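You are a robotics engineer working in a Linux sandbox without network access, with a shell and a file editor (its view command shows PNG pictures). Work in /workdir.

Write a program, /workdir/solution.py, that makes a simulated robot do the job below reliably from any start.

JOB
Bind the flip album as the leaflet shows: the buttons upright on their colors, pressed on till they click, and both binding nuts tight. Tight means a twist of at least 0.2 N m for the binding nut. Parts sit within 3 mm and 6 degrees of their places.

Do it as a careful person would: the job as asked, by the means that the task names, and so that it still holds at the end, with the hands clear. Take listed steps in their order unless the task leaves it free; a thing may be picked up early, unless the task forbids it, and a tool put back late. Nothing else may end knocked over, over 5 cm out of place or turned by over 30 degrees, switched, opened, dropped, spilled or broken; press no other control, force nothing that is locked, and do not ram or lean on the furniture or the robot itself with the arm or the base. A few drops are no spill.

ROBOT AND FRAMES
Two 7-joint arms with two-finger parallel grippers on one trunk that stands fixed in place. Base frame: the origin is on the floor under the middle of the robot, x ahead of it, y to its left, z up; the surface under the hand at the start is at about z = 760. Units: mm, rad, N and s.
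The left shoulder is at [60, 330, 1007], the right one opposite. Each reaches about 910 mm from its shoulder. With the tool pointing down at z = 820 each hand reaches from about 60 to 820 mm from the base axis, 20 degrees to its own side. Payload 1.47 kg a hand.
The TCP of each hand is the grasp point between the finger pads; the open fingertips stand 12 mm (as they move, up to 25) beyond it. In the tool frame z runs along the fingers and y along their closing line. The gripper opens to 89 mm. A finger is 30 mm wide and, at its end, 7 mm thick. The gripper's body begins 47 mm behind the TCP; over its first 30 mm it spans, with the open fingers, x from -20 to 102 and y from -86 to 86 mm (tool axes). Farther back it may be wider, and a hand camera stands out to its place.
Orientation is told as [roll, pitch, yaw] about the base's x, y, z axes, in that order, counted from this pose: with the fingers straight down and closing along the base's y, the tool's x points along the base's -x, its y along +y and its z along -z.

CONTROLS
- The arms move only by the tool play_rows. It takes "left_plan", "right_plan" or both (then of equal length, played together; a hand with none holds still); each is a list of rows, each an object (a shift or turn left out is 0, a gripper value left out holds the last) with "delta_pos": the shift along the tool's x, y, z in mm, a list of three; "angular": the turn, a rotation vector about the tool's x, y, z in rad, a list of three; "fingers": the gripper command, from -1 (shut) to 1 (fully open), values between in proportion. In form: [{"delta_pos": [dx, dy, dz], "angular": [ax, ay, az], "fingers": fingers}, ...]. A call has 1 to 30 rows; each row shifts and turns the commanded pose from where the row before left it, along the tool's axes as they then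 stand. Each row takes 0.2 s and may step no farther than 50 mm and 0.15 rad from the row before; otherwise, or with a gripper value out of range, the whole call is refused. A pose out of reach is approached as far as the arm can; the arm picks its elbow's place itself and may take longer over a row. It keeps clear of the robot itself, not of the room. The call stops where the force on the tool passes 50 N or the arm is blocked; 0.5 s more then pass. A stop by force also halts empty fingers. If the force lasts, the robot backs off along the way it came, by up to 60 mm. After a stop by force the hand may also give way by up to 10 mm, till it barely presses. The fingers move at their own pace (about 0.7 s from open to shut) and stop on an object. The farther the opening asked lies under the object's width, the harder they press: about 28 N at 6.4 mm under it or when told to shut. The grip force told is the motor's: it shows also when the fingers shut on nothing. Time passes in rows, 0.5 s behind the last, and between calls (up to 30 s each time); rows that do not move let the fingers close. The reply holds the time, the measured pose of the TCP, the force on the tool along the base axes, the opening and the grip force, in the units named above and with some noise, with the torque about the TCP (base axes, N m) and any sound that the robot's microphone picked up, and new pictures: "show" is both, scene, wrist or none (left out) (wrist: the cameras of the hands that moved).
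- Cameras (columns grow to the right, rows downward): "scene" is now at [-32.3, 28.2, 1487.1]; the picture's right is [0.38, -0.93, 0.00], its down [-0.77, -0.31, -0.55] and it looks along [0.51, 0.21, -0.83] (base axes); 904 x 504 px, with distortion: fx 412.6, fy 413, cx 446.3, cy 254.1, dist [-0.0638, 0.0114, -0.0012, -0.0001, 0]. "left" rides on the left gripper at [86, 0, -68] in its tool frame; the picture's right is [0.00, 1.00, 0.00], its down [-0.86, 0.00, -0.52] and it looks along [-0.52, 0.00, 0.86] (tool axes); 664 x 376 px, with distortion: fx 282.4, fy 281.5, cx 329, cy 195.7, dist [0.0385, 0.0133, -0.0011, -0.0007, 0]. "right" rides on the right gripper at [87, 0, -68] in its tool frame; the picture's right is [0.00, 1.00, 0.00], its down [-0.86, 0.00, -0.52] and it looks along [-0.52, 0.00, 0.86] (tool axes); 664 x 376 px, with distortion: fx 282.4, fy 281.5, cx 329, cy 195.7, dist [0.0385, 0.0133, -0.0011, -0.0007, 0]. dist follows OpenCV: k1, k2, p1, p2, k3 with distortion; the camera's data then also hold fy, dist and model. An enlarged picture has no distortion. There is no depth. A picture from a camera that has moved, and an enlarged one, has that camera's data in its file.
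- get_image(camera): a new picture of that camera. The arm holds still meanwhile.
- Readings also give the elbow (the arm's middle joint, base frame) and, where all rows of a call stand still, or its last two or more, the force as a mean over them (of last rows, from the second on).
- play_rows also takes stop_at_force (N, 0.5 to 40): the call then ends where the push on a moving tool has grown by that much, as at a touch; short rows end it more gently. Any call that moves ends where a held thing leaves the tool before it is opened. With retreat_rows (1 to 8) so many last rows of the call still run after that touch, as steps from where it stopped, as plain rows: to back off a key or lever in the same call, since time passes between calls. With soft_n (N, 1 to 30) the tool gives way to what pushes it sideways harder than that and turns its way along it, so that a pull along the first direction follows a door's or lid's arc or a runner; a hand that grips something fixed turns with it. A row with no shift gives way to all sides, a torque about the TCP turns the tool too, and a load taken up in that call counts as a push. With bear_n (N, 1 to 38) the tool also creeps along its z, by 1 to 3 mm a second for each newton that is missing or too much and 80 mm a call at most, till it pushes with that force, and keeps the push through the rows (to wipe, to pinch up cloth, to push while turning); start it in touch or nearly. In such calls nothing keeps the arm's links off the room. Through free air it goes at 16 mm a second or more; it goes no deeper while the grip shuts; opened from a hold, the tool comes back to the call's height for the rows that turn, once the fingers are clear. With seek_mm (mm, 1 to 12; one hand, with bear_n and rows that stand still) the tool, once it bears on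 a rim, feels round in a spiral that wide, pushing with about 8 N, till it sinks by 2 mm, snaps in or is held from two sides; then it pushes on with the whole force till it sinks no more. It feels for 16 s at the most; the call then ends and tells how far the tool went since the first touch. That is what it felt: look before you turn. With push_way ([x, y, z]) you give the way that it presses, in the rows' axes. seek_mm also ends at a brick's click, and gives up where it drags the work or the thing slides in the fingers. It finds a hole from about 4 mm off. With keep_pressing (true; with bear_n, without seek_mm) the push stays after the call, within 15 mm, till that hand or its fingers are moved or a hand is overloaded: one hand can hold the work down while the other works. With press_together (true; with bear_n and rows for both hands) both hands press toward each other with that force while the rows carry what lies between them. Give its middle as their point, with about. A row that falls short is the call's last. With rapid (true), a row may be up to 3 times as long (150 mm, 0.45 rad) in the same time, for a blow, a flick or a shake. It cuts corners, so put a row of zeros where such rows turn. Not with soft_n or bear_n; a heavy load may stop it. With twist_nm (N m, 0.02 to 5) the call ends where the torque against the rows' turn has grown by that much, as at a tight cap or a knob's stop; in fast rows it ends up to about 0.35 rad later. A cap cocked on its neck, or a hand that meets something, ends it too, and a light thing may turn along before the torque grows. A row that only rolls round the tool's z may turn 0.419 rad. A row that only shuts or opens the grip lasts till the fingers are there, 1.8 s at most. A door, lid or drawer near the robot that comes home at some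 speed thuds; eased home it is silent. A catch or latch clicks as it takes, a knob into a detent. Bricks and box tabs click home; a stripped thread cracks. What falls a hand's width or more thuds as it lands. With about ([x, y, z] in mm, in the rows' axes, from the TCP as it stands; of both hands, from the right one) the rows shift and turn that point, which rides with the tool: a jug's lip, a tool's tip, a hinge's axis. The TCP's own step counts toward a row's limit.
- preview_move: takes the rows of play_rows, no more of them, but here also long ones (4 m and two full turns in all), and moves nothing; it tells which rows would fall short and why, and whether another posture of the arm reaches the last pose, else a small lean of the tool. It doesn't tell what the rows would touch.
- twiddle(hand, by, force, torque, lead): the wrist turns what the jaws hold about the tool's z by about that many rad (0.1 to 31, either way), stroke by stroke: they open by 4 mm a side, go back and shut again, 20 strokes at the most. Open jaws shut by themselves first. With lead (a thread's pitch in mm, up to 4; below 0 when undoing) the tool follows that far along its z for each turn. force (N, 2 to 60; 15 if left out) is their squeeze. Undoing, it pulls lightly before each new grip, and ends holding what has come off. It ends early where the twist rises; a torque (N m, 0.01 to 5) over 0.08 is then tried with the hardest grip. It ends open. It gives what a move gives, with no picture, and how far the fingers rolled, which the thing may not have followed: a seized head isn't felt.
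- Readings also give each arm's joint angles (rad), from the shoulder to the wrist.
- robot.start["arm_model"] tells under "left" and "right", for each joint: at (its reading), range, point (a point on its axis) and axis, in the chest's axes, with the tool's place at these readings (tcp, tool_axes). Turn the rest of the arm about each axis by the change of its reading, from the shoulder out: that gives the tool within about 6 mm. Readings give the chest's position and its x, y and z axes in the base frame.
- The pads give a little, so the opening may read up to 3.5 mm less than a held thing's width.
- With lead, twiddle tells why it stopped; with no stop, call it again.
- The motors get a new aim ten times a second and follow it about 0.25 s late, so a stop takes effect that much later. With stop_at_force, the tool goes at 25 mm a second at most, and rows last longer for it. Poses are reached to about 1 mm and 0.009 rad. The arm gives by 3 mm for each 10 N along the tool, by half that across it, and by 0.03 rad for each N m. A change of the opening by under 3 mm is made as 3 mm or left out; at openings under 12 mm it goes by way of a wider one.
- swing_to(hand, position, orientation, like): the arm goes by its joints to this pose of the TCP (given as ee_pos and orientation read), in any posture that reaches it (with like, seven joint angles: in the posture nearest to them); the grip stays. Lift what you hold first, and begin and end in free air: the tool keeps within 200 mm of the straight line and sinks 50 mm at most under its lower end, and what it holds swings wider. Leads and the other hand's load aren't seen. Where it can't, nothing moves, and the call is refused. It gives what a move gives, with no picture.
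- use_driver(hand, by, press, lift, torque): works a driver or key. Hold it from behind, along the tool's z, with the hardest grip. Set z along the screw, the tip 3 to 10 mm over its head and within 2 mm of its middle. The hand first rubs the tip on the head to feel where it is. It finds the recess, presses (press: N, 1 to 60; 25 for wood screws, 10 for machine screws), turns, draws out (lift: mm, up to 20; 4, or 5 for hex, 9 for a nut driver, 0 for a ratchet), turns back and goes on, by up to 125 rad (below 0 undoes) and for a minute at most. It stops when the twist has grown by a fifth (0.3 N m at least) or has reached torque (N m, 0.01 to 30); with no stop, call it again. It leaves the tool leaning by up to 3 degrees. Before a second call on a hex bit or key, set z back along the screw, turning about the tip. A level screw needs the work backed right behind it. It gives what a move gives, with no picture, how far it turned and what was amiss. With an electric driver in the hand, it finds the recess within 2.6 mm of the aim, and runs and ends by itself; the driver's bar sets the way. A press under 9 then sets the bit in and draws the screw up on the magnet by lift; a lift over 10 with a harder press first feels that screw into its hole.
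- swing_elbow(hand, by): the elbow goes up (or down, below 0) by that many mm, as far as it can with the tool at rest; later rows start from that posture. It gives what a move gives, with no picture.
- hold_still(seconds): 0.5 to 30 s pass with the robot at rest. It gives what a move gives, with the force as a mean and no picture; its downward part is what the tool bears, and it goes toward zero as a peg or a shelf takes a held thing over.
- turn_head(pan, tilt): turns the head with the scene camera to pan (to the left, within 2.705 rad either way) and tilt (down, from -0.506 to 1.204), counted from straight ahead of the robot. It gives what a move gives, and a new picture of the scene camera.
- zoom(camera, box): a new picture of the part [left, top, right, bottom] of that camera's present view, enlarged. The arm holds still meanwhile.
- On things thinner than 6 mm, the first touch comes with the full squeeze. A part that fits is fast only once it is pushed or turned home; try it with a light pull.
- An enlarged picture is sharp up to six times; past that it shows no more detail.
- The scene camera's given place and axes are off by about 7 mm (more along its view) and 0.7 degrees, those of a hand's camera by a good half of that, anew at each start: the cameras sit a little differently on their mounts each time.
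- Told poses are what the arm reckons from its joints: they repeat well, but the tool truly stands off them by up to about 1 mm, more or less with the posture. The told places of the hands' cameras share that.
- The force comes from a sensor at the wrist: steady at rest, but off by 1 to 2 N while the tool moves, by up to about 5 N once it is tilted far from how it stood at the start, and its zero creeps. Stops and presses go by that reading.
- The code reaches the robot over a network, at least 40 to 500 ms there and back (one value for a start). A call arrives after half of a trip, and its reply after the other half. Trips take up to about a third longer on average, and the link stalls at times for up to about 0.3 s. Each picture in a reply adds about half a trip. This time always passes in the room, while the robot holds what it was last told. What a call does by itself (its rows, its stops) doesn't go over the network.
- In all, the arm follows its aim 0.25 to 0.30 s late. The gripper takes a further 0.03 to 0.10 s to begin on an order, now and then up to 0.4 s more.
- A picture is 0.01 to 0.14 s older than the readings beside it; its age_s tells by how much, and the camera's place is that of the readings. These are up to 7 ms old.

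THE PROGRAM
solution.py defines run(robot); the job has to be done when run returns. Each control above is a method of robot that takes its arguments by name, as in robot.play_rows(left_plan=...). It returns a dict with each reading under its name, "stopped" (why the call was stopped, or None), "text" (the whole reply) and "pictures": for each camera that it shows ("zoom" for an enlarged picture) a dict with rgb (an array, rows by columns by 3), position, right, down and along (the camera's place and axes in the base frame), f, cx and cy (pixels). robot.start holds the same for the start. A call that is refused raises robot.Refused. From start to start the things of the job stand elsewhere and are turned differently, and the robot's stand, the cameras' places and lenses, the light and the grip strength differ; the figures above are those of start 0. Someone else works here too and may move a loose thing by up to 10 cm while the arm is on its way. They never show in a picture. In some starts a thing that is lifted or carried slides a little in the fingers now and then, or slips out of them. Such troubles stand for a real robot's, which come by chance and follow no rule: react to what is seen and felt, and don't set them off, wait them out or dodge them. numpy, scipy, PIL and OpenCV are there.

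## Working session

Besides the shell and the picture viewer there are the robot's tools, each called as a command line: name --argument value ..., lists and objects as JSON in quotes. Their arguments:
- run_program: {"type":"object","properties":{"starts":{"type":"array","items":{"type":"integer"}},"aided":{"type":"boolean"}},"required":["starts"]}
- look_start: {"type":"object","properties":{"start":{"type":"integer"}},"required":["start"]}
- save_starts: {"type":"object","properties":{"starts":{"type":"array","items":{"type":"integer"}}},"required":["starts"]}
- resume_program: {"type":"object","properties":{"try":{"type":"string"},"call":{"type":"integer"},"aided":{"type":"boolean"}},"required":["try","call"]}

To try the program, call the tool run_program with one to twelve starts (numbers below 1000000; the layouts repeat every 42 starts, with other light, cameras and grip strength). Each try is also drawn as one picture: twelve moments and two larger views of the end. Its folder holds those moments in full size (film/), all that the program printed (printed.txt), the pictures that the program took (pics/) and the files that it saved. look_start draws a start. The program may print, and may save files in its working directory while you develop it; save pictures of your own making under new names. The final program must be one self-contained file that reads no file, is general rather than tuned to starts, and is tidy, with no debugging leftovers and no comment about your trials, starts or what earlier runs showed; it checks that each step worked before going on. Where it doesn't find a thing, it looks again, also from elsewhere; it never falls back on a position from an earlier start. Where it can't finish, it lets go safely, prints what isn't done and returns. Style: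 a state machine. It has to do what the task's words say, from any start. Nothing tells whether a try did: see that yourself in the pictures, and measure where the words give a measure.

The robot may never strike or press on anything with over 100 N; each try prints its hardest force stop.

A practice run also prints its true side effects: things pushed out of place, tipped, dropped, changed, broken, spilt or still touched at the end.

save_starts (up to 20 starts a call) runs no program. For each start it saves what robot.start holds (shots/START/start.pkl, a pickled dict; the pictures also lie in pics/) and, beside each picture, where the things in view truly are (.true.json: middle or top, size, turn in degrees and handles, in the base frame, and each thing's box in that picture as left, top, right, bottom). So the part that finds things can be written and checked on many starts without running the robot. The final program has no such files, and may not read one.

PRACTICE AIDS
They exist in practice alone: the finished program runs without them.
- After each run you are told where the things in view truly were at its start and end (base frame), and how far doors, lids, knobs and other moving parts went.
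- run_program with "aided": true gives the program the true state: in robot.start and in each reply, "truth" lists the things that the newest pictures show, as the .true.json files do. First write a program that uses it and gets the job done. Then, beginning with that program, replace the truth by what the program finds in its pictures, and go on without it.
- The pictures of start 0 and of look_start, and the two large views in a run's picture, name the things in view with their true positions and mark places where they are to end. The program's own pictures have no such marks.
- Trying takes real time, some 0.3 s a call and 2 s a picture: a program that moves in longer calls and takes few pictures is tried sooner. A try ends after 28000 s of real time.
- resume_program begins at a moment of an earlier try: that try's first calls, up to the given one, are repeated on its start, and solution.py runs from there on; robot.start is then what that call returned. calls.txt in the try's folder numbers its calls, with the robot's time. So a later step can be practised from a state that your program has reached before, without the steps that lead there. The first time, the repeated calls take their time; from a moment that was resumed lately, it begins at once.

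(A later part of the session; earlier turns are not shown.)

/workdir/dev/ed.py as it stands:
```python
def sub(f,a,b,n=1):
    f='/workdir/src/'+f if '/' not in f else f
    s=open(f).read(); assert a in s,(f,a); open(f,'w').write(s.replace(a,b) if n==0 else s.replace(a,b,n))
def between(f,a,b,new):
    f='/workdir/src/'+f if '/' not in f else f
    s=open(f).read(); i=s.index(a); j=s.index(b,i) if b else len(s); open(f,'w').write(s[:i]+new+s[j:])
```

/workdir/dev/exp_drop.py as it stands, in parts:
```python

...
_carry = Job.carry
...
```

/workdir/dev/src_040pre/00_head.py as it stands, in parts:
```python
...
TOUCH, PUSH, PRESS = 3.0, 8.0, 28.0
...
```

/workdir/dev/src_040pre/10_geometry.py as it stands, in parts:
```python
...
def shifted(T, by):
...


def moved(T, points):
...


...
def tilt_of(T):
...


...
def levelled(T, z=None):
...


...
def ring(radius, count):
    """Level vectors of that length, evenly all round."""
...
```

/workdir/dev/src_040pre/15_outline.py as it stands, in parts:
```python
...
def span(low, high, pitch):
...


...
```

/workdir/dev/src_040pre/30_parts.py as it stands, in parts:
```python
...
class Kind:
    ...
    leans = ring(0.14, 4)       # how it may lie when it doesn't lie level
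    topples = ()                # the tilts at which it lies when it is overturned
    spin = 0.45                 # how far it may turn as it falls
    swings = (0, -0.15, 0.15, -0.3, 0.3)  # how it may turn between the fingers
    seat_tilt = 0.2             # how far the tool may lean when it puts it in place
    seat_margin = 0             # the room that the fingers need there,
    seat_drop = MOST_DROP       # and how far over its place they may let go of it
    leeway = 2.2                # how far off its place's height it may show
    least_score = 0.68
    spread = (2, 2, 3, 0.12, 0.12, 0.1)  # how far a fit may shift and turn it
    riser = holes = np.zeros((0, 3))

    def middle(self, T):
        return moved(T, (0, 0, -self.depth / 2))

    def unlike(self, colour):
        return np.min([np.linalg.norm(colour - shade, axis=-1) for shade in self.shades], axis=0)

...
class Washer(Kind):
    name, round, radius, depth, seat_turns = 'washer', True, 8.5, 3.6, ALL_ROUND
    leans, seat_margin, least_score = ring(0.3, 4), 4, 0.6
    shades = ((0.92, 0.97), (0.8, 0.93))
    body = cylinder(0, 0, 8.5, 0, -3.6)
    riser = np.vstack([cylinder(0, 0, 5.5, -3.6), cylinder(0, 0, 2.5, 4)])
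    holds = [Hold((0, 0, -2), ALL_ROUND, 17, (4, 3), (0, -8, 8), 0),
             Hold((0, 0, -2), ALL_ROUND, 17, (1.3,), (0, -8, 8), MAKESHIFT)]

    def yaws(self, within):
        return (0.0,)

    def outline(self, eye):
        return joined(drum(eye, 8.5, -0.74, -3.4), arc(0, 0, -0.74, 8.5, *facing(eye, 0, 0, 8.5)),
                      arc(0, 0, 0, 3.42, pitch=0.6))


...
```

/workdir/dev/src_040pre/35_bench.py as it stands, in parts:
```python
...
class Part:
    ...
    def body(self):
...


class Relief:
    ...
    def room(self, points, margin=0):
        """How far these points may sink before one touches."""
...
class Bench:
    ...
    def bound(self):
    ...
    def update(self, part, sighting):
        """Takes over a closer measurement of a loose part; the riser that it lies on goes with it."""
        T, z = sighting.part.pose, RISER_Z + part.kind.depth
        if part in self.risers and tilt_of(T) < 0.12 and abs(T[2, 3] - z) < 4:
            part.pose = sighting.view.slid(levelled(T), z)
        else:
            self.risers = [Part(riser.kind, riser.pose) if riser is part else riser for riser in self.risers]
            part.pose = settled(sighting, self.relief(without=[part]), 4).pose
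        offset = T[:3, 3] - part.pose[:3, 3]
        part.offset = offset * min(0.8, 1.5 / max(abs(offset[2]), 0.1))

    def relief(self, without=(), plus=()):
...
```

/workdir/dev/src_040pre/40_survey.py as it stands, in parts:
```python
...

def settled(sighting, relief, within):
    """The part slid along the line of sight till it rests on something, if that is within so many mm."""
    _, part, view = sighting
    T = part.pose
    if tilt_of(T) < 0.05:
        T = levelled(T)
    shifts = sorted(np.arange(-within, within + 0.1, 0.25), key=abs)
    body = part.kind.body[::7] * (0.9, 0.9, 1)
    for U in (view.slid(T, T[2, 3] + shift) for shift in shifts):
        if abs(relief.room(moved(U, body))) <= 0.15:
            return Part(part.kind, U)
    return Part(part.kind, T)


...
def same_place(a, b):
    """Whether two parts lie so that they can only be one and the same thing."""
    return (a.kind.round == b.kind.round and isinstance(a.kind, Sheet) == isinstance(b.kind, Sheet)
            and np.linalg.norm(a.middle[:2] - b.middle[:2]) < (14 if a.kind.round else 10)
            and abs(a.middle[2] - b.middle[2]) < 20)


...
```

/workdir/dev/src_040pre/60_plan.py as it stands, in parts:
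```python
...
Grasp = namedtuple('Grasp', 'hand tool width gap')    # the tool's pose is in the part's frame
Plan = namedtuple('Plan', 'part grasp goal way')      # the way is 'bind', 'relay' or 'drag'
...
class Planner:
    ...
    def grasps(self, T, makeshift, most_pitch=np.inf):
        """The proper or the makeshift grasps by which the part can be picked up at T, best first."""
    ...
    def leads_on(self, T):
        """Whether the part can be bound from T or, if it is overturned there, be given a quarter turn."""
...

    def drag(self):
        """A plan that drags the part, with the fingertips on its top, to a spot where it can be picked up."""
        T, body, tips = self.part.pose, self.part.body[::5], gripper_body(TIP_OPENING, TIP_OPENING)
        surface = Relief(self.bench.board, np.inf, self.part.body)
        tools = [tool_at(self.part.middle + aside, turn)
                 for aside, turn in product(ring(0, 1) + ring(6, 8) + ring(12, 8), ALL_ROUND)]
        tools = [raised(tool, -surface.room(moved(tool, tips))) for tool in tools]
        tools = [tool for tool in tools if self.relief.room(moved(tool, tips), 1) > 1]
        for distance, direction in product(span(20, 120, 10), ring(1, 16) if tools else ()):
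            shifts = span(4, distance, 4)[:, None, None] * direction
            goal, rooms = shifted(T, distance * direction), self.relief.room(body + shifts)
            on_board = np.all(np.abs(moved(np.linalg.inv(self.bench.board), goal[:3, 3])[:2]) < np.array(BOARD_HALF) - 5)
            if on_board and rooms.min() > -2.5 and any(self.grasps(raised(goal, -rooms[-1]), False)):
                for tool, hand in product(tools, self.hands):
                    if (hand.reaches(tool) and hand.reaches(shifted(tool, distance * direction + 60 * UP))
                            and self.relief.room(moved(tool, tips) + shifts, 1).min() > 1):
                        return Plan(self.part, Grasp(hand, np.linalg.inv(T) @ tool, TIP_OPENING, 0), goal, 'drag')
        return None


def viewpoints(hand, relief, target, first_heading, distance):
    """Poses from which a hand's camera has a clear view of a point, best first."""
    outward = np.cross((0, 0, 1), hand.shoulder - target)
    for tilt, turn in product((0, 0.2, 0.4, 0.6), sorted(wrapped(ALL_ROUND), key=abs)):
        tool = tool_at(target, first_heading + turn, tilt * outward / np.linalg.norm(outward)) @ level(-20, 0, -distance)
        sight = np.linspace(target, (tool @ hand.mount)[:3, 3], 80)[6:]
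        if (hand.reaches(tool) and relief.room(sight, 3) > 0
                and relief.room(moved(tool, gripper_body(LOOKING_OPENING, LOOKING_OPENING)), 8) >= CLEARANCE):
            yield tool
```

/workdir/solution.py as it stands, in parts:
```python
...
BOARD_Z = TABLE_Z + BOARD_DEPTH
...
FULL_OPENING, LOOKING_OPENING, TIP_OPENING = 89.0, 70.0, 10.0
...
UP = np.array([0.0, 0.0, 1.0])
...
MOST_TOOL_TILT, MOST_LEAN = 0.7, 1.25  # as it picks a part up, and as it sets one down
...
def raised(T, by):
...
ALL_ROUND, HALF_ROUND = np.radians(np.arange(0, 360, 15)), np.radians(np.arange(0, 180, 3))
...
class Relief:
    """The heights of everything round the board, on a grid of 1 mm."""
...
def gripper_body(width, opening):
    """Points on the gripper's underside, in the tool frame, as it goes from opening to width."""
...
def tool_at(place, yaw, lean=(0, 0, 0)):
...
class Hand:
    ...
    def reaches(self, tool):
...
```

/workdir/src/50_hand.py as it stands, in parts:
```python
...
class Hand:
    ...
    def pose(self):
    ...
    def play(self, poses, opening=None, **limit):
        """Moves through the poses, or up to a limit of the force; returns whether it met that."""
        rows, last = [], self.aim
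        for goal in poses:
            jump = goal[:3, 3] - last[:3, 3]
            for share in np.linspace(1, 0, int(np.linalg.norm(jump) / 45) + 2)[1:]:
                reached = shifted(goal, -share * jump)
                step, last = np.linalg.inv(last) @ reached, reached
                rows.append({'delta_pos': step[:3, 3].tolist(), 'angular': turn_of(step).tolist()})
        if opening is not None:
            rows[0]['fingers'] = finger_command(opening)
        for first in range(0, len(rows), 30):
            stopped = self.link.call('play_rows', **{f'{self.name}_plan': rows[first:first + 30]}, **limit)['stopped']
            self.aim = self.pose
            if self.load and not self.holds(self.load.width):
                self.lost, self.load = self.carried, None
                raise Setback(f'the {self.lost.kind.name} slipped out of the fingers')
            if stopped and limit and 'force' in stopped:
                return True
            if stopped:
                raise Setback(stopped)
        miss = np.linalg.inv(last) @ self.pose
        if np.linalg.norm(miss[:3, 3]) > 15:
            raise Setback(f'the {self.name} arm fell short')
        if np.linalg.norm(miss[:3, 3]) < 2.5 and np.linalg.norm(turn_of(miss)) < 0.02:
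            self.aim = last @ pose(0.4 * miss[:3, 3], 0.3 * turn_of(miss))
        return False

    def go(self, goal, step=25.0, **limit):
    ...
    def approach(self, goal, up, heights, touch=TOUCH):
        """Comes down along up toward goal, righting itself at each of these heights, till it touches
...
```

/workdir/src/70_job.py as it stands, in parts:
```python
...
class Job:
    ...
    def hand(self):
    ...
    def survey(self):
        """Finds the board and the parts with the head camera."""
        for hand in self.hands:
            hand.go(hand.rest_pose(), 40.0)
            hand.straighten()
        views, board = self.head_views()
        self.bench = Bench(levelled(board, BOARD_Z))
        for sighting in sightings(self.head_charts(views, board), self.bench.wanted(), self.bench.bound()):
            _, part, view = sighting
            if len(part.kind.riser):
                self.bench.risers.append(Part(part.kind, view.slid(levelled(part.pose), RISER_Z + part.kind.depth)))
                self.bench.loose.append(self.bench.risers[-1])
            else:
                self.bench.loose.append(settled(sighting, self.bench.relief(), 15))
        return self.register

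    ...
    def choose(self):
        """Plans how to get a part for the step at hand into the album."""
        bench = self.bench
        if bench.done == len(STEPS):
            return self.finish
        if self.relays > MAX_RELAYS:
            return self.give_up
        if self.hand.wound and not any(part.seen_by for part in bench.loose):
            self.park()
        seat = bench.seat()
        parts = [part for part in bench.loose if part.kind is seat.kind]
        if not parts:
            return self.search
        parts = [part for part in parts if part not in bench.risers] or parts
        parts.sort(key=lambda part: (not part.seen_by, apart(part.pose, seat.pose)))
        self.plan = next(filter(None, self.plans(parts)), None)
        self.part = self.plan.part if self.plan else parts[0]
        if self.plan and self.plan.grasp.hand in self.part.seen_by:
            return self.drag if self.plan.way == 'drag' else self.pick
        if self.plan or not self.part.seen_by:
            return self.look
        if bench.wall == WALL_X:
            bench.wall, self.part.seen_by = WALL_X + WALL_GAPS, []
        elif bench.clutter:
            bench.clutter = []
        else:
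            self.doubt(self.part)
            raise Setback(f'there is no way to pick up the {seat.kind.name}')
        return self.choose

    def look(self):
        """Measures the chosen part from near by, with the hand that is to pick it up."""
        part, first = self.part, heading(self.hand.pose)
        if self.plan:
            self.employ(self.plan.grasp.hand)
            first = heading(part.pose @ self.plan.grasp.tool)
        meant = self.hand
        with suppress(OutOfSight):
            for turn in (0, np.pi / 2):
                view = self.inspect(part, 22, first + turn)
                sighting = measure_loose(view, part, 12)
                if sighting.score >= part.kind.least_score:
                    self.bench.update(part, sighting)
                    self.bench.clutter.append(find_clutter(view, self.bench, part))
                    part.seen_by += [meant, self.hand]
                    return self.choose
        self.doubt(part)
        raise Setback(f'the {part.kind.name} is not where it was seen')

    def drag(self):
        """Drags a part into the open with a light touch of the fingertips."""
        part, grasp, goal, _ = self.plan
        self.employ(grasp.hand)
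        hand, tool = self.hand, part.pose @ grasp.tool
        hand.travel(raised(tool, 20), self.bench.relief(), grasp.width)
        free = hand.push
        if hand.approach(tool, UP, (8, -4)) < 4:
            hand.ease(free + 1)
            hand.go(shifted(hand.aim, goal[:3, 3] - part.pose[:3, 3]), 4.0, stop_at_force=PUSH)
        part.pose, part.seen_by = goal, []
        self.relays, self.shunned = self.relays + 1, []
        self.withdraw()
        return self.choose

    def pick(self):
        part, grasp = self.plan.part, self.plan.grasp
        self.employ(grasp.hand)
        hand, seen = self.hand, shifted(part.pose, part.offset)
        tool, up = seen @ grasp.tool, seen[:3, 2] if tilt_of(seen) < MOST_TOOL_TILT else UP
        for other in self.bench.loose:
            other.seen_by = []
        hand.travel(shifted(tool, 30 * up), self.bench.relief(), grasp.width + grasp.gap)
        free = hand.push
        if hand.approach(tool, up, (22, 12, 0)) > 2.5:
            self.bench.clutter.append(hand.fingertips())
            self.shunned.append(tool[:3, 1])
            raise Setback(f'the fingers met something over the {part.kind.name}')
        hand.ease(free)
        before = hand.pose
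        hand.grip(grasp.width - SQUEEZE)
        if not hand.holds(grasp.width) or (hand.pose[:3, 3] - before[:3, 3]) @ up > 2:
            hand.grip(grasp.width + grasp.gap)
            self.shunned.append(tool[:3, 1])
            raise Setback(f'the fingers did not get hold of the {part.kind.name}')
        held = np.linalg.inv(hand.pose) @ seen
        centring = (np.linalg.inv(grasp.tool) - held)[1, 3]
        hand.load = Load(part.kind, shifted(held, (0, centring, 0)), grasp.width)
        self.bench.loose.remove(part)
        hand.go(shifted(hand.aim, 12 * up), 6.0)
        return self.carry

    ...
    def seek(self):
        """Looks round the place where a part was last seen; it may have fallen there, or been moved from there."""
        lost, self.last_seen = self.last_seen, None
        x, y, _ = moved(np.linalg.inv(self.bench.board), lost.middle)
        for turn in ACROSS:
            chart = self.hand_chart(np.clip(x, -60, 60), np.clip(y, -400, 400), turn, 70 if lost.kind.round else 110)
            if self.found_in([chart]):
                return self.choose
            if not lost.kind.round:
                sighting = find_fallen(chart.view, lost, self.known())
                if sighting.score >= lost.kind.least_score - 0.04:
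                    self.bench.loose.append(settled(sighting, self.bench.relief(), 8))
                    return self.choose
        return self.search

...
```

```bash
cd /workdir; PYTHONPATH=dev python - <<'E'
from ed import *
# 3. washer level / height
sub('30_parts.py',"    least_score = 0.68\n","    vagueness = (0.05, 4)       # how far a close view may have its tilt and its height off\n    least_score = 0.68\n")
sub('30_parts.py',"leans, seat_margin, least_score = ring(0.3, 4), 4, 0.6","leans, seat_margin, vagueness, least_score = ring(0.3, 4), 4, (0.22, 9), 0.6")
between('40_survey.py',"def settled(","    body = part.kind.body[::7]",'''def settled(sighting, relief, slack):
    """The part slid along the line of sight till it rests on something, if that is within the view's vagueness
    and so many mm more."""
    _, part, view = sighting
    tilt, height = part.kind.vagueness
    T = levelled(part.pose) if tilt_of(part.pose) < tilt else part.pose
    shifts = sorted(span(-height - slack, height + slack, 0.25), key=abs)
''')
sub('35_bench.py',"self.relief(without=[part]), 4).pose","self.relief(without=[part]), 0).pose")
sub('70_job.py',"settled(sighting, self.bench.relief(), 15)","settled(sighting, self.bench.relief(), 11)")
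sub('70_job.py',"relief(), 8))","relief(), 4))",0)
# 4. down to the ground
sub('70_job.py',"""        if hand.approach(tool, up, (22, 12, 0)) > 2.5:
""","""        grounded = self.bench.relief(without=[part]).room(moved(part.pose @ grasp.tool, hand.body(grasp.width))) < 1
        if hand.approach(tool, up, (22, 12, -3 if grounded else 0)) > 2.5 + grounded:
""")
# 5. duplicates
sub('40_survey.py',"""    return (a.kind.round == b.kind.round and isinstance(a.kind, Sheet) == isinstance(b.kind, Sheet)
""","""    aligned = a.kind.round or np.abs(np.diag(a.pose.T @ b.pose)[:3]).min() > 0.95
    return (aligned and a.kind.round == b.kind.round and isinstance(a.kind, Sheet) == isinstance(b.kind, Sheet)
""")
sub('70_job.py',"""                if sighting.score >= part.kind.least_score:
                    self.bench.update(part, sighting)
""","""                twins = (other for other in self.bench.bound() + self.bench.loose if other.kind is part.kind and other is not part)
                if sighting.score >= part.kind.least_score and not any(same_place(sighting.part, twin) for twin in twins):
                    self.bench.update(part, sighting)
""")
# 2. drag
sub('70_job.py',"""            hand.go(shifted(hand.aim, goal[:3, 3] - part.pose[:3, 3]), 4.0, stop_at_force=PUSH)""","""            hand.go(shifted(hand.aim, (goal[:3, 3] - part.pose[:3, 3]) * (1, 1, 0)), 3.0, bear_n=TOUCH + 1)""")
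E
grep -n "relief(), 4\|relief(), 8\|relief(), 11" src/70_job.py; grep -h "DRAG" -A8 runs/039_start*/log.txt | sed 's/  */ /g' | cut -c1-220 | head -50
```

```text
44:                self.bench.loose.append(settled(sighting, self.bench.relief(), 11))
344:                    self.bench.loose.append(settled(sighting, self.bench.relief(), 4))
516:            bench.loose.append(settled(sighting, bench.relief(), 4))
 288.1 plan spacer left DRAG gap 0 w 10.0 G [ 0. 0. 24.81] yaw -0.2 lean [0. 0.] tool [475.67 54.3 796.94] yaw 0.0 lean [0. 0.] goal [483.32 72.77 772.13] yaw 0.2 lean [0. 0.] cpu 2.3
 288.1 DRAG step 4 (after call 172)
 297.7 c173 play l 30 [475.9 52. 827.7] [ 0. -0. 0.69] F [0. 0. 0.1] w 9.9 0.0 q [-0.1 0.4 0.8 2.1 -0.4 0.8 -1.6] 
 299.3 c174 play l 5 [475.7 54.7 817.3] [ 0. -0. -0.01] F [-0.1 -0.2 0. ] w 9.9 0.1 
 301.5 c175 play l 8 3.0 [475.1 54.7 805.2] [ 0. -0. -0.01] F [ 0. -0.4 0. ] w 9.9 0.1 
 303.8 c176 play l 8 3.0 [475.3 54.7 797.1] [ 0. -0. 0.] F [ 0. -0.1 0.2] w 9.9 0.1 stopped in row 8 (left hand): the force on the tool changed by as much as was asked; the commanded pose now li
 305.6 c177 play l 6 8.0 [483.6 73.2 797.5] [ 0. -0. 0.] F [ 0.1 -0.1 0.2] w 9.9 0.1 
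 307.0 c178 play l 4 [483.5 73.9 827.9] [0. 0. 0.] F [ 0.3 -0.1 0.2] w 9.9 0.1 
 307.0 CHOOSE step 4 (after call 178)
 307.0 plan spacer left BIND gap 6 w 14 G [ 0. 0. 19.32] yaw 90.0 lean [0. 0.] tool [483.32 72.77 791.45] yaw 90.2 lean [0. 0.] goal [495.07 230.37 801.71] yaw 0.0 lean [0. 0.] cpu 0.0
--
 321.6 plan spacer left DRAG gap 0 w 10.0 G [ 0. -0. 24.81] yaw -0.2 lean [0. 0.] tool [475.68 52.51 796.9 ] yaw 0.0 lean [0. 0.] goal [483.33 70.99 772.09] yaw 0.2 lean [0. 0.] cpu 2.2
 321.6 DRAG step 4 (after call 186)
 327.7 c187 play l 13 [476. 52.6 817.4] [ 0. 0. -0.] F [ 0.2 -0.3 0.1] w 9.9 0.0 q [-0.2 0.4 0.8 2.1 -0.5 0.8 -2.2] 
 329.9 c188 play l 8 3.0 [475.2 53.1 804.8] [ 0. 0. -0.01] F [ 0.1 -0.4 0.4] w 9.9 0.0 
 332.2 c189 play l 9 3.0 [476. 52.9 797. ] [ 0. 0. -0.01] F [0.2 0.1 1.4] w 9.9 0.0 stopped in row 9 (left hand): the force on the tool changed by as much as was asked; the commanded pose now li
 333.8 c190 play l 5 8.0 [483.2 70.8 796.9] [ 0. 0. -0.01] F [ 0.1 -0.4 0.4] w 9.9 0.1 
 335.3 c191 play l 4 [482.7 71.1 828.2] [ 0. 0. -0.01] F [ 0.2 -0.2 0.1] w 9.9 0.2 
 335.3 CHOOSE step 4 (after call 191)
 335.3 plan spacer left BIND gap 6 w 14 G [ 0. 0. 19.32] yaw 90.0 lean [0. 0.] tool [483.33 70.99 791.41] yaw 90.2 lean [0. 0.] goal [495.07 230.37 801.71] yaw 0.0 lean [0. 0.] cpu 0.0
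 335.3 LOOK step 4 (after call 191)
--
 253.4 plan spacer right DRAG gap 0 w 10.0 G [-0. 0. 24.81] yaw 9.2 lean [0. 0.] tool [ 652.87 -107.1 796.77] yaw 60.0 lean [0. 0.] goal [ 672.87 -107.1 771.95] yaw 50.8 lean [0. 0.] cpu 3.8
 253.4 DRAG step 2 (after call 131)
 261.9 c132 play r 12 [ 652.7 -107.1 815.9] [-0. -0. 1.04] F [ 0. -0.1 0.8] w 10.5 0.1 q [ 0.5 0.7 -0.2 1.5 0.2 1. 2.4] 
 264.3 c133 play r 9 3.0 [ 653. -106.2 804.4] [-0. -0. 1.04] F [0.1 0.1 0.5] w 10.5 0.0 
 266.6 c134 play r 9 3.0 [ 653.2 -106.6 797.2] [0. 0. 1.05] F [1. 0.3 0.5] w 10.5 0.0 stopped in row 9 (right hand): the force on the tool changed by as much as was asked; the commanded pose now l
 268.4 c135 play r 6 8.0 [ 672.9 -106.7 797.4] [0. 0. 1.05] F [0.2 0.2 0.5] w 10.5 0.1 
 269.8 c136 play r 3 [ 673.2 -106.4 816.9] [-0. 0. 1.05] F [ 0. 0. -0.2] w 9.9 0.1 
 269.8 CHOOSE step 2 (after call 136)
 269.8 LOOK step 2 (after call 136)
 275.2 c137 play r 4 [682.2 -89.4 881.6] [-0. 0. 1.05] F [0.5 0.1 0. ] w 70.4 0.0 
--
 275.2 plan spacer right DRAG gap 0 w 10.0 G [ 3.48 -0.08 25.44] yaw 9.2 lean [0.2 7. ] tool [ 653.58 -108.36 798.58] yaw 60.0 lean [-0. 0.] goal [ 673.34 -108.64 772.9 ] yaw 50.8 lean [ 5.3 -4.5] cpu 3.8
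 275.2 DRAG step 2 (after call 138)
 281.3 c139 play r 4 [ 653.2 -107.3 818.7] [0. 0. 1.04] F [0.2 0.3 0.5] w 8.8 0.2 
 283.5 c140 play r 8 3.0 [ 653.2 -108. 805.9] [0. 0. 1.04] F [0.5 0.4 0.7] w 8.8 0.0 
 286.2 c141 play r 9 3.0 [ 654.1 -108. 796.9] [0. 0. 1.05] F [0.2 0. 0.6] w 8.8 0.0 stopped in row 9 (right hand): the force on the tool changed by as much as was asked; the commanded pose now l
 287.9 c142 play r 6 8.0 [ 673.8 -107.9 797.1] [0. 0. 1.04] F [-0.2 0.7 0.3] w 8.8 0.0 
 289.2 c143 play r 3 [ 673.1 -108.1 818.1] [-0. 0. 1.05] F [0.4 0.4 0.1] w 8.8 0.1 
 289.2 CHOOSE step 2 (after call 143)
 289.2 LOOK step 2 (after call 143)
 294.3 c144 play r 4 [683.3 -91.1 884.8] [-0. -0. 1.05] F [0.2 0.3 0.3] w 70.0 0.1 
--
 882.7 plan washer left DRAG gap 0 w 10.0 G [ 2.07 -3.42 26.89] yaw 60.0 lean [15.3 -4.3] tool [358.22 227.64 798.07] yaw 60.0 lean [-0. 0.] goal [332.89 245.09 771.45] yaw -0.0 lean [-15.3 4.3] cpu 9.1
 882.7 DRAG step 14 (after call 498)
 898.7 c499 play l 28 [357.8 227.2 866. ] [0. 0. 1.05] F [-0.1 0.5 0.2] w 9.2 0.0 q [ 1.2 -0.5 -0.8 2.7 -0.5 0.9 -1.4] 
 901.7 c500 play l 12 3.0 [358.1 227.4 806.1] [0. 0. 1.05] F [-0.1 0.3 -0.1] w 9.2 0.0 q [ 1.3 -0.3 -1. 2.8 -0.5 0.6 -1.4] 
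 904.1 c501 play l 8 3.0 [358.6 227.7 795. ] [0. 0. 1.05] F [-0.1 0.7 0.5] w 9.2 0.0 stopped in row 8 (left hand): the force on the tool changed by as much as was asked; the commanded pose now li
 906.3 c502 play l 8 8.0 [337.6 248.6 795.4] [0. 0. 1.05] F [-0.2 0.2 0.2] w 9.2 0.1 
```

```bash
cd /workdir; PYTHONPATH=dev python - <<'E'
from ed import *
between('60_plan.py',"    def drag(self):","\n\ndef viewpoints",'''    def drag(self):
        """A plan that drags the part, with the fingertips on its top, to a bare spot where it can be picked up."""
        kind, T, tips = self.part.kind, self.part.pose, gripper_body(TIP_OPENING, TIP_OPENING)
        lying = T if kind.topples and tilt_of(T) > MOST_TOOL_TILT else levelled(T)
        lying = raised(lying, BOARD_Z - moved(lying, kind.body)[:, 2].min())
        surface = Relief(self.bench.board, np.inf, self.part.body)
        tools = [tool_at(self.part.middle + aside, turn)
                 for aside, turn in product(ring(0, 1) + ring(6, 8) + ring(12, 8), ALL_ROUND)]
        tools = [raised(tool, -surface.room(moved(tool, tips))) for tool in tools]
        tools = [tool for tool in tools if self.relief.room(moved(tool, tips), 1) > 1]
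        for distance, direction in product(span(20, 120, 10), ring(1, 16) if tools else ()):
            shifts, goal = span(4, distance, 4)[:, None, None] * direction, shifted(lying, distance * direction)
            if (abs(self.relief.room(moved(goal, kind.body[::5]))) < 0.5 and self.relief.room(self.part.body[::5] + shifts).min() > -2.5
                    and (any(self.grasps(goal, False)) or self.leads_on(goal))):
                for tool, hand in product(tools, self.hands):
                    if (hand.reaches(tool) and hand.reaches(shifted(tool, distance * direction + 60 * UP))
                            and self.relief.room(moved(tool, tips) + shifts, 1).min() > 1):
                        return Plan(self.part, Grasp(hand, np.linalg.inv(T) @ tool, TIP_OPENING, 0), goal, 'drag')
        return None
''')
E
./build.sh; cat dev/exp_drop.py >> solution.py; export OMP_NUM_THREADS=1; cd dev; timeout 500 python p5.py 1 12 2>&1 | tail -30
```

```text
bat b step 13 50 -50 [ 50. -70.]: relay l[w22 tip-8.0 [ 70. -15.] 2s] bind l[w22 tip-8.0 [-13. -42.] 0s]
nut step 17 150 -200 [ -45. -109.]: bind l[w25 tip-8.5 [ 20. -40.] 0s]
purpl step 5 50 -50 [  -8. -140.]: drag l[w10 tip6.0 [  12. -140.] 1s] bind l[w21 tip0.5 [0. 0.] 0s]
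washe step 15 -50 0 [-70. 102.]: bind l[w17 tip-3.3 [ 20. -40.] 1s]
washe step 15 100 0 [ 32. -81.]: bind l[w17 tip-3.3 [ 20. -40.] 1s]
cream step 3 -50 50 [ 93. -31.]: bind l[w21 tip1.5 [0. 0.] 0s]
washe step 14 100 50 [-54. 109.]: bind l[w17 tip-3.3 [20. 40.] 1s]
nut step 17 -50 50 [ 50. -18.]: bind l[w25 tip-8.5 [ 20. -40.] 0s]
space step 6 50 50 [  90. -111.]: bind l[w14 tip-5.6 [20.  0.] 0s]
space step 2 -50 0 [ 43. -72.]: bind l[w14 tip-5.6 [20.  0.] 0s]
space step 8 -50 -200 [ -95. -122.]: bind l[w14 tip-5.6 [20.  0.] 0s]
green step 1 -50 -200 [ 77. -59.]: bind l[w21 tip0.5 [0. 0.] 0s]
```

run_program --starts '[7,45,46,47,48,50,51,53]' --aided true

```text
start 7: the program ran to its end; ended at 1025 s after 559 calls; force stops 0; side effects: al ghost on the floor; picture: runs/040_start7/film.png
truly, at the start (base frame, mm): spacer strip middle [487.0, -340.0, 778.0], turned -90.0 degrees; green album page middle [523.0, 145.0, 779.0], turned -90.0 degrees; spacer strip middle [531.0, -340.0, 778.0], turned -90.0 degrees; cream album page middle [627.0, 300.0, 779.0], turned -90.0 degrees; spacer strip middle [575.0, -340.0, 778.0], turned -90.0 degrees; purple album page middle [523.0, -185.0, 779.0], turned -90.0 degrees; spacer strip middle [619.0, -340.0, 778.0], turned -90.0 degrees; orange album page middle [523.0, 300.0, 779.0], turned -90.0 degrees; spacer strip middle [663.0, -340.0, 778.0], turned -90.0 degrees; album front cover middle [627.0, 145.0, 778.0], turned -90.0 degrees; washer middle [495.0, 10.0, 776.0], turned -90.0 degrees; washer middle [495.0, -50.0, 776.0], turned -90.0 degrees; pumpkin button middle [694.0, -181.0, 770.0], turned 145.0 degrees; ghost button middle [457.0, -162.0, 770.0], turned 45.0 degrees; cat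 button middle [585.0, -212.0, 771.0], turned 28.0 degrees; bat button middle [694.0, -109.0, 770.0], turned -102.0 degrees
truly, at the end (base frame, mm): spacer strip middle [595.0, -20.0, 815.0], turned -91.0 degrees; green album page middle [575.0, -19.0, 791.0], turned -90.0 degrees; spacer strip middle [596.0, -20.0, 799.0], turned -90.0 degrees; cream album page middle [576.0, -20.0, 799.0], turned -90.0 degrees; spacer strip middle [595.0, -20.0, 784.0], turned -90.0 degrees; purple album page middle [576.0, -20.0, 806.0], turned -90.0 degrees; spacer strip middle [595.0, -20.0, 792.0], turned -90.0 degrees; orange album page middle [575.0, -19.0, 814.0], turned -91.0 degrees; spacer strip middle [596.0, -20.0, 807.0], turned -90.0 degrees; album front cover middle [576.0, -20.0, 822.0], turned -91.0 degrees; washer middle [495.0, 9.0, 776.0], turned -91.0 degrees; washer middle [495.0, -51.0, 776.0], turned -91.0 degrees; pumpkin button middle [563.0, 23.0, 826.0], turned -90.0 degrees; ghost button middle [265.0, -202.0, 5.0], turned -170.0 degrees; cat button middle [585.0, -212.0, 771.0], turned 28.0 degrees; bat button middle [694.0, -108.0, 769.0], turned -106.0 degrees
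Not done: ghost button, cat button, bat button, washer, washer, nut, nut

start 45: the program ran to its end; ended at 919 s after 286 calls; force stops 0; side effects: none; picture: runs/040_start45/film.png
truly, at the start (base frame, mm): spacer strip middle [337.0, -90.0, 778.0], turned -90.0 degrees; green album page middle [373.0, 395.0, 779.0], turned -90.0 degrees; spacer strip middle [381.0, -90.0, 778.0], turned -90.0 degrees; cream album page middle [477.0, 550.0, 779.0], turned -90.0 degrees; spacer strip middle [425.0, -90.0, 778.0], turned -90.0 degrees; purple album page middle [373.0, 65.0, 779.0], turned -90.0 degrees; spacer strip middle [469.0, -90.0, 778.0], turned -90.0 degrees; orange album page middle [373.0, 550.0, 779.0], turned -90.0 degrees; spacer strip middle [513.0, -90.0, 778.0], turned -90.0 degrees; album front cover middle [477.0, 395.0, 778.0], turned -90.0 degrees; washer middle [345.0, 260.0, 776.0], turned -90.0 degrees; washer middle [345.0, 200.0, 776.0], turned -90.0 degrees; pumpkin button middle [467.0, 93.0, 771.0], turned -131.0 degrees; ghost button middle [543.0, 88.0, 770.0], turned 115.0 degrees; cat button middle [547.0, 250.0, 768.0], turned -12.0 degrees; bat button middle [505.0, 271.0, 771.0], turned 57.0 degrees
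truly, at the end (base frame, mm): spacer strip middle [337.0, -90.0, 778.0], turned -90.0 degrees; green album page middle [426.0, 230.0, 791.0], turned -90.0 degrees; spacer strip middle [469.0, 212.0, 769.0], turned -90.0 degrees; cream album page middle [426.0, 231.0, 799.0], turned -90.0 degrees; spacer strip middle [446.0, 231.0, 784.0], turned -90.0 degrees; purple album page middle [373.0, 65.0, 779.0], turned -90.0 degrees; spacer strip middle [446.0, 231.0, 792.0], turned -90.0 degrees; orange album page middle [373.0, 550.0, 779.0], turned -90.0 degrees; spacer strip middle [513.0, -90.0, 778.0], turned -90.0 degrees; album front cover middle [477.0, 395.0, 778.0], turned -90.0 degrees; washer middle [506.0, 169.0, 768.0], turned -7.0 degrees; washer middle [344.0, 199.0, 776.0], turned -85.0 degrees; pumpkin button middle [467.0, 93.0, 771.0], turned -131.0 degrees; ghost button middle [543.0, 88.0, 770.0], turned 114.0 degrees; cat button middle [547.0, 250.0, 768.0], turned -13.0 degrees; bat button middle [505.0, 271.0, 771.0], turned 57.0 degrees
Not done: spacer, purple page, spacer, orange page, spacer, front cover, pumpkin button, ghost button, cat button, bat button, washer, washer, nut, nut

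start 46: the program ran to its end; ended at 1363 s after 624 calls; force stops 0; side effects: none; picture: runs/040_start46/film.png
truly, at the start (base frame, mm): spacer strip middle [387.0, -90.0, 778.0], turned -90.0 degrees; green album page middle [423.0, 395.0, 779.0], turned -90.0 degrees; spacer strip middle [431.0, -90.0, 778.0], turned -90.0 degrees; cream album page middle [527.0, 550.0, 779.0], turned -90.0 degrees; spacer strip middle [475.0, -90.0, 778.0], turned -90.0 degrees; purple album page middle [423.0, 65.0, 779.0], turned -90.0 degrees; spacer strip middle [519.0, -90.0, 778.0], turned -90.0 degrees; orange album page middle [423.0, 550.0, 779.0], turned -90.0 degrees; spacer strip middle [563.0, -90.0, 778.0], turned -90.0 degrees; album front cover middle [527.0, 395.0, 778.0], turned -90.0 degrees; washer middle [395.0, 260.0, 776.0], turned -90.0 degrees; washer middle [395.0, 200.0, 776.0], turned -90.0 degrees; pumpkin button middle [388.0, 300.0, 771.0], turned -39.0 degrees; ghost button middle [604.0, 252.0, 765.0], turned 1.0 degrees; cat button middle [549.0, 252.0, 771.0], turned -47.0 degrees; bat button middle [589.0, 37.0, 771.0], turned 146.0 degrees
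truly, at the end (base frame, mm): spacer strip middle [495.0, 230.0, 816.0], turned -91.0 degrees; green album page middle [475.0, 230.0, 791.0], turned -91.0 degrees; spacer strip middle [495.0, 230.0, 800.0], turned -91.0 degrees; cream album page middle [475.0, 231.0, 799.0], turned -91.0 degrees; spacer strip middle [495.0, 230.0, 784.0], turned -91.0 degrees; purple album page middle [475.0, 231.0, 807.0], turned -91.0 degrees; spacer strip middle [495.0, 230.0, 792.0], turned -91.0 degrees; orange album page middle [475.0, 231.0, 815.0], turned -91.0 degrees; spacer strip middle [495.0, 230.0, 808.0], turned 89.0 degrees; album front cover middle [475.0, 230.0, 822.0], turned -90.0 degrees; washer middle [495.0, 270.0, 823.0], turned 50.0 degrees; washer middle [494.0, 190.0, 823.0], turned 51.0 degrees; pumpkin button middle [462.0, 273.0, 827.0], turned -91.0 degrees; ghost button middle [462.0, 245.0, 827.0], turned -91.0 degrees; cat button middle [462.0, 217.0, 827.0], turned -91.0 degrees; bat button middle [462.0, 189.0, 827.0], turned -91.0 degrees
The album is bound.

start 47: the program ran to its end; ended at 550 s after 271 calls; force stops 0; side effects: al back tipped; al pumpkin on the floor; picture: runs/040_start47/film.png
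truly, at the start (base frame, mm): spacer strip middle [537.0, -240.0, 778.0], turned -90.0 degrees; green album page middle [573.0, 245.0, 779.0], turned -90.0 degrees; spacer strip middle [581.0, -240.0, 778.0], turned -90.0 degrees; cream album page middle [677.0, 400.0, 779.0], turned -90.0 degrees; spacer strip middle [625.0, -240.0, 778.0], turned -90.0 degrees; purple album page middle [573.0, -85.0, 779.0], turned -90.0 degrees; spacer strip middle [669.0, -240.0, 778.0], turned -90.0 degrees; orange album page middle [573.0, 400.0, 779.0], turned -90.0 degrees; spacer strip middle [713.0, -240.0, 778.0], turned -90.0 degrees; album front cover middle [677.0, 245.0, 778.0], turned -90.0 degrees; washer middle [545.0, 110.0, 776.0], turned -90.0 degrees; washer middle [545.0, 50.0, 776.0], turned -90.0 degrees; pumpkin button middle [503.0, -193.0, 768.0], turned -24.0 degrees; ghost button middle [725.0, 3.0, 771.0], turned 40.0 degrees; cat button middle [632.0, -36.0, 771.0], turned -51.0 degrees; bat button middle [755.0, -300.0, 765.0], turned -137.0 degrees
truly, at the end (base frame, mm): spacer strip middle [518.0, -241.0, 778.0], turned -89.0 degrees; green album page middle [660.0, 81.0, 798.0], turned -85.0 degrees; spacer strip middle [563.0, -241.0, 778.0], turned -89.0 degrees; cream album page middle [554.0, 128.0, 780.0], turned -89.0 degrees; spacer strip middle [637.0, 79.0, 789.0], turned 95.0 degrees; purple album page middle [553.0, -86.0, 779.0], turned -89.0 degrees; spacer strip middle [672.0, 83.0, 774.0], turned 92.0 degrees; orange album page middle [548.0, 399.0, 779.0], turned -90.0 degrees; spacer strip middle [693.0, -240.0, 778.0], turned -90.0 degrees; album front cover middle [652.0, 245.0, 778.0], turned -89.0 degrees; washer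 middle [695.0, 109.0, 768.0], turned -90.0 degrees; washer middle [523.0, 49.0, 776.0], turned -90.0 degrees; pumpkin button middle [415.0, -450.0, 11.0], turned -88.0 degrees; ghost button middle [702.0, 3.0, 771.0], turned 40.0 degrees; cat button middle [611.0, -36.0, 771.0], turned -51.0 degrees; bat button middle [755.0, -300.0, 765.0], turned -137.0 degrees
Not done: cream page, spacer, purple page, spacer, orange page, spacer, front cover, pumpkin button, ghost button, cat button, bat button, washer, washer, nut, nut

start 48: the program ran to its end; ended at 1393 s after 585 calls; force stops 0; side effects: none; picture: runs/040_start48/film.png
truly, at the start (base frame, mm): spacer strip middle [437.0, -140.0, 778.0], turned -90.0 degrees; green album page middle [473.0, 345.0, 779.0], turned -90.0 degrees; spacer strip middle [481.0, -140.0, 778.0], turned -90.0 degrees; cream album page middle [577.0, 500.0, 779.0], turned -90.0 degrees; spacer strip middle [525.0, -140.0, 778.0], turned -90.0 degrees; purple album page middle [473.0, 15.0, 779.0], turned -90.0 degrees; spacer strip middle [569.0, -140.0, 778.0], turned -90.0 degrees; orange album page middle [473.0, 500.0, 779.0], turned -90.0 degrees; spacer strip middle [613.0, -140.0, 778.0], turned -90.0 degrees; album front cover middle [577.0, 345.0, 778.0], turned -90.0 degrees; washer middle [445.0, 210.0, 776.0], turned -90.0 degrees; washer middle [445.0, 150.0, 776.0], turned -90.0 degrees; pumpkin button middle [570.0, -3.0, 771.0], turned -147.0 degrees; ghost button middle [523.0, -229.0, 769.0], turned 67.0 degrees; cat button middle [419.0, -52.0, 771.0], turned -81.0 degrees; bat button middle [531.0, 100.0, 771.0], turned 104.0 degrees
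truly, at the end (base frame, mm): spacer strip middle [545.0, 180.0, 816.0], turned -91.0 degrees; green album page middle [525.0, 180.0, 791.0], turned -91.0 degrees; spacer strip middle [545.0, 180.0, 800.0], turned -91.0 degrees; cream album page middle [525.0, 180.0, 799.0], turned -90.0 degrees; spacer strip middle [546.0, 180.0, 784.0], turned -91.0 degrees; purple album page middle [525.0, 180.0, 807.0], turned -91.0 degrees; spacer strip middle [545.0, 180.0, 792.0], turned -91.0 degrees; orange album page middle [525.0, 181.0, 815.0], turned -91.0 degrees; spacer strip middle [545.0, 180.0, 808.0], turned -91.0 degrees; album front cover middle [526.0, 181.0, 822.0], turned -91.0 degrees; washer middle [545.0, 220.0, 823.0], turned -158.0 degrees; washer middle [544.0, 140.0, 823.0], turned 10.0 degrees; pumpkin button middle [513.0, 223.0, 827.0], turned -91.0 degrees; ghost button middle [513.0, 195.0, 827.0], turned -90.0 degrees; cat button middle [512.0, 167.0, 827.0], turned -90.0 degrees; bat button middle [512.0, 139.0, 827.0], turned -90.0 degrees
The album is bound.

start 50: the program ran to its end; ended at 2065 s after 818 calls; force stops 0; side effects: none; picture: runs/040_start50/film.png
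truly, at the start (base frame, mm): spacer strip middle [387.0, -90.0, 778.0], turned -90.0 degrees; green album page middle [423.0, 395.0, 779.0], turned -90.0 degrees; spacer strip middle [431.0, -90.0, 778.0], turned -90.0 degrees; cream album page middle [527.0, 550.0, 779.0], turned -90.0 degrees; spacer strip middle [475.0, -90.0, 778.0], turned -90.0 degrees; purple album page middle [423.0, 65.0, 779.0], turned -90.0 degrees; spacer strip middle [519.0, -90.0, 778.0], turned -90.0 degrees; orange album page middle [423.0, 550.0, 779.0], turned -90.0 degrees; spacer strip middle [563.0, -90.0, 778.0], turned -90.0 degrees; album front cover middle [527.0, 395.0, 778.0], turned -90.0 degrees; washer middle [395.0, 260.0, 776.0], turned -90.0 degrees; washer middle [395.0, 200.0, 776.0], turned -90.0 degrees; pumpkin button middle [516.0, 59.0, 771.0], turned 174.0 degrees; ghost button middle [571.0, 34.0, 771.0], turned 103.0 degrees; cat button middle [548.0, 176.0, 771.0], turned 65.0 degrees; bat button middle [432.0, 212.0, 771.0], turned 94.0 degrees
truly, at the end (base frame, mm): spacer strip middle [495.0, 229.0, 816.0], turned -91.0 degrees; green album page middle [475.0, 229.0, 791.0], turned -90.0 degrees; spacer strip middle [495.0, 229.0, 800.0], turned -90.0 degrees; cream album page middle [475.0, 229.0, 799.0], turned -90.0 degrees; spacer strip middle [495.0, 229.0, 784.0], turned -91.0 degrees; purple album page middle [476.0, 229.0, 807.0], turned -91.0 degrees; spacer strip middle [495.0, 229.0, 792.0], turned -90.0 degrees; orange album page middle [475.0, 229.0, 815.0], turned -91.0 degrees; spacer strip middle [495.0, 229.0, 808.0], turned -91.0 degrees; album front cover middle [475.0, 229.0, 822.0], turned -90.0 degrees; washer middle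 [495.0, 269.0, 823.0], turned 21.0 degrees; washer middle [494.0, 189.0, 823.0], turned 6.0 degrees; pumpkin button middle [463.0, 271.0, 827.0], turned -91.0 degrees; ghost button middle [462.0, 243.0, 827.0], turned -90.0 degrees; cat button middle [462.0, 215.0, 827.0], turned -90.0 degrees; bat button middle [462.0, 187.0, 827.0], turned -90.0 degrees
The album is bound.

start 51: the program ran to its end; ended at 1236 s after 627 calls; force stops 0; side effects: none; picture: runs/040_start51/film.png
truly, at the start (base frame, mm): spacer strip middle [337.0, -140.0, 778.0], turned -90.0 degrees; green album page middle [373.0, 345.0, 779.0], turned -90.0 degrees; spacer strip middle [381.0, -140.0, 778.0], turned -90.0 degrees; cream album page middle [477.0, 500.0, 779.0], turned -90.0 degrees; spacer strip middle [425.0, -140.0, 778.0], turned -90.0 degrees; purple album page middle [373.0, 15.0, 779.0], turned -90.0 degrees; spacer strip middle [469.0, -140.0, 778.0], turned -90.0 degrees; orange album page middle [373.0, 500.0, 779.0], turned -90.0 degrees; spacer strip middle [513.0, -140.0, 778.0], turned -90.0 degrees; album front cover middle [477.0, 345.0, 778.0], turned -90.0 degrees; washer middle [345.0, 210.0, 776.0], turned -90.0 degrees; washer middle [345.0, 150.0, 776.0], turned -90.0 degrees; pumpkin button middle [558.0, 35.0, 765.0], turned 62.0 degrees; ghost button middle [552.0, 223.0, 765.0], turned -33.0 degrees; cat button middle [488.0, 121.0, 771.0], turned 103.0 degrees; bat button middle [535.0, -38.0, 771.0], turned -3.0 degrees
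truly, at the end (base frame, mm): spacer strip middle [447.0, 178.0, 815.0], turned -90.0 degrees; green album page middle [427.0, 177.0, 791.0], turned -90.0 degrees; spacer strip middle [447.0, 177.0, 799.0], turned -90.0 degrees; cream album page middle [427.0, 177.0, 799.0], turned -90.0 degrees; spacer strip middle [448.0, 177.0, 784.0], turned -90.0 degrees; purple album page middle [427.0, 177.0, 806.0], turned -90.0 degrees; spacer strip middle [447.0, 177.0, 792.0], turned -90.0 degrees; orange album page middle [427.0, 178.0, 814.0], turned -90.0 degrees; spacer strip middle [447.0, 177.0, 807.0], turned -90.0 degrees; album front cover middle [427.0, 178.0, 822.0], turned -91.0 degrees; washer middle [342.0, 189.0, 768.0], turned 53.0 degrees; washer middle [393.0, 200.0, 768.0], turned -43.0 degrees; pumpkin button middle [415.0, 220.0, 826.0], turned -90.0 degrees; ghost button middle [414.0, 192.0, 826.0], turned -90.0 degrees; cat button middle [414.0, 164.0, 826.0], turned -90.0 degrees; bat button middle [414.0, 136.0, 826.0], turned -90.0 degrees
Not done: washer, washer, nut, nut

start 53: the program ran to its end; ended at 1687 s after 847 calls; force stops 0; side effects: none; picture: runs/040_start53/film.png
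truly, at the start (base frame, mm): spacer strip middle [337.0, -140.0, 778.0], turned -90.0 degrees; green album page middle [373.0, 345.0, 779.0], turned -90.0 degrees; spacer strip middle [381.0, -140.0, 778.0], turned -90.0 degrees; cream album page middle [477.0, 500.0, 779.0], turned -90.0 degrees; spacer strip middle [425.0, -140.0, 778.0], turned -90.0 degrees; purple album page middle [373.0, 15.0, 779.0], turned -90.0 degrees; spacer strip middle [469.0, -140.0, 778.0], turned -90.0 degrees; orange album page middle [373.0, 500.0, 779.0], turned -90.0 degrees; spacer strip middle [513.0, -140.0, 778.0], turned -90.0 degrees; album front cover middle [477.0, 345.0, 778.0], turned -90.0 degrees; washer middle [345.0, 210.0, 776.0], turned -90.0 degrees; washer middle [345.0, 150.0, 776.0], turned -90.0 degrees; pumpkin button middle [422.0, -242.0, 765.0], turned 179.0 degrees; ghost button middle [501.0, 198.0, 771.0], turned 64.0 degrees; cat button middle [304.0, 132.0, 769.0], turned -1.0 degrees; bat button middle [431.0, 4.0, 771.0], turned 59.0 degrees
truly, at the end (base frame, mm): spacer strip middle [445.0, 180.0, 815.0], turned -90.0 degrees; green album page middle [426.0, 179.0, 791.0], turned -90.0 degrees; spacer strip middle [445.0, 179.0, 799.0], turned -90.0 degrees; cream album page middle [425.0, 179.0, 799.0], turned -90.0 degrees; spacer strip middle [446.0, 180.0, 784.0], turned -90.0 degrees; purple album page middle [425.0, 180.0, 806.0], turned -90.0 degrees; spacer strip middle [446.0, 179.0, 792.0], turned -90.0 degrees; orange album page middle [425.0, 179.0, 814.0], turned -90.0 degrees; spacer strip middle [445.0, 180.0, 807.0], turned -90.0 degrees; album front cover middle [425.0, 179.0, 822.0], turned -90.0 degrees; washer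 middle [434.0, 217.0, 823.0], turned -111.0 degrees; washer middle [445.0, 220.0, 826.0], turned -36.0 degrees; pumpkin button middle [412.0, 221.0, 826.0], turned -90.0 degrees; ghost button middle [412.0, 193.0, 826.0], turned -91.0 degrees; cat button middle [412.0, 165.0, 826.0], turned -91.0 degrees; bat button middle [412.0, 137.0, 826.0], turned -90.0 degrees
Not done: washer, nut, nut
```

```bash
cd /workdir; python dev/sum.py 040 30 | sed 's/out of the fingers//g; s/is not where it was seen/NOTSEEN/g; s/there is no way to pick up/NOWAY/g; s/ the / /g'
```

```text
start7 ['1025.3 END 11'] 15 72.9/0: spacer slipped  |111.4/0: spacer NOTSEEN |157.6/0: spacer did not go on |195.5/1: green page slipped  |260.1/2: spacer slipped  |380.0/4: spacer slipped  |443.4/5: purple page slipped  |515.2/6: spacer slipped  |541.6/6: spacer slipped  |720.6/9: front cover slipped  |888.2/11: ghost button slipped  |927.8/11: ghost button is nowhere to be seen |956.9/11: ghost button is nowhere to be seen |986.0/11: ghost button is nowhere to be seen |1015.2/11: ghost button is nowhere to be seen
start45 ['918.7 END 4'] 16 89.0/1: green page slipped  |285.2/4: spacer slipped  |326.0/4: NOWAY spacer |414.6/4: NOWAY spacer |513.0/4: spacer NOTSEEN |551.1/4: spacer NOTSEEN |591.3/4: spacer NOTSEEN |602.7/4: spacer NOTSEEN |637.7/4: spacer NOTSEEN |668.8/4: spacer NOTSEEN |726.6/4: spacer NOTSEEN |757.1/4: spacer NOTSEEN |792.1/4: spacer NOTSEEN |824.1/4: spacer NOTSEEN |882.6/4: spacer NOTSEEN |913.7/4: spacer NOTSEEN
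start46 ['1362.8 END 18'] 8 43.0/0: spacer slipped  |80.1/0: spacer NOTSEEN |211.4/3: cream page slipped  |276.3/4: spacer slipped  |399.1/6: spacer slipped  |485.5/7: orange page slipped  |583.2/9: front cover slipped  |948.6/16: nut slipped 
start47 ['549.6 END 3'] 18 113.6/1: green page slipped  |183.8/2: spacer slipped  |193.2/2: spacer NOTSEEN |313.6/3: cream page slipped  |369.8/3: cream page NOTSEEN |381.0/3: cream page NOTSEEN |400.0/3: fingers met something over cream page |412.8/3: fingers met something over cream page |425.1/3: fingers met something over cream page |438.3/3: fingers met something over cream page |451.4/3: fingers met something over cream page |464.3/3: fingers met something over cream page |477.7/3: fingers met something over cream page |491.0/3: fingers met something over cream page |503.7/3: fingers met something over cream page |516.0/3: fingers met something over cream page |529.0/3: fingers met something over cream page |542.3/3: fingers met something over cream page
start48 ['1392.7 END 18'] 4 93.0/1: green page slipped  |508.6/10: pumpkin button slipped  |796.0/14: washer slipped  |1165.7/17: nut slipped 
start50 ['2064.6 END 18'] 18 56.1/0: spacer slipped  |226.3/3: cream page slipped  |256.6/3: cream page NOTSEEN |423.5/6: spacer slipped  |544.9/8: spacer slipped  |619.0/9: front cover slipped  |700.8/9: front cover is not in its place |776.1/10: pumpkin button slipped  |859.2/11: ghost button slipped  |939.9/12: cat button slipped  |1142.9/14: washer slipped  |1193.6/14: NOWAY washer |1231.2/14: fingers met something over washer |1245.1/14: fingers met something over washer |1259.1/14: fingers met something over washer |1370.8/14: NOWAY washer |1486.9/14: washer is not in its place |1611.7/16: nut slipped 
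start51 ['1236.4 END 14'] 22 44.4/0: spacer slipped  |81.9/0: spacer NOTSEEN |138.3/1: green page slipped  |163.7/1: green page NOTSEEN |228.9/2: spacer slipped  |266.3/2: spacer NOTSEEN |358.6/4: spacer slipped  |377.7/4: spacer NOTSEEN |509.8/7: orange page slipped  |610.4/9: front cover slipped  |945.3/14: fingers did not get hold of washer |961.2/14: NOWAY washer |974.9/14: NOWAY washer |1018.5/14: washer NOTSEEN |1037.6/14: washer NOTSEEN |1056.9/14: washer NOTSEEN |1115.4/14: washer is nowhere to be seen |1134.8/14: washer slipped  |1144.9/14: NOWAY washer |1158.8/14: NOWAY washer |1191.0/14: NOWAY washer |1228.9/14: washer NOTSEEN
start53 ['1687.1 END 15'] 24 88.0/1: green page slipped  |155.7/2: spacer slipped  |344.5/6: spacer slipped  |412.9/7: orange page slipped  |517.5/9: front cover slipped  |584.6/10: pumpkin button slipped  |659.3/11: ghost button slipped  |706.7/11: fingers did not get hold of ghost button |819.2/12: cat button slipped  |883.6/12: cat button is nowhere to be seen |1077.6/13: bat button slipped  |1239.4/14: washer slipped  |1286.2/14: washer is nowhere to be seen |1404.1/15: washer NOTSEEN |1447.0/15: washer is nowhere to be seen |1469.9/15: washer NOTSEEN |1496.9/15: washer NOTSEEN |1509.1/15: washer NOTSEEN |1545.1/15: washer NOTSEEN |1572.2/15: washer NOTSEEN |1582.5/15: washer NOTSEEN |1593.2/15: washer NOTSEEN |1627.7/15: washer NOTSEEN |1683.1/15: washer is nowhere to be seen
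```

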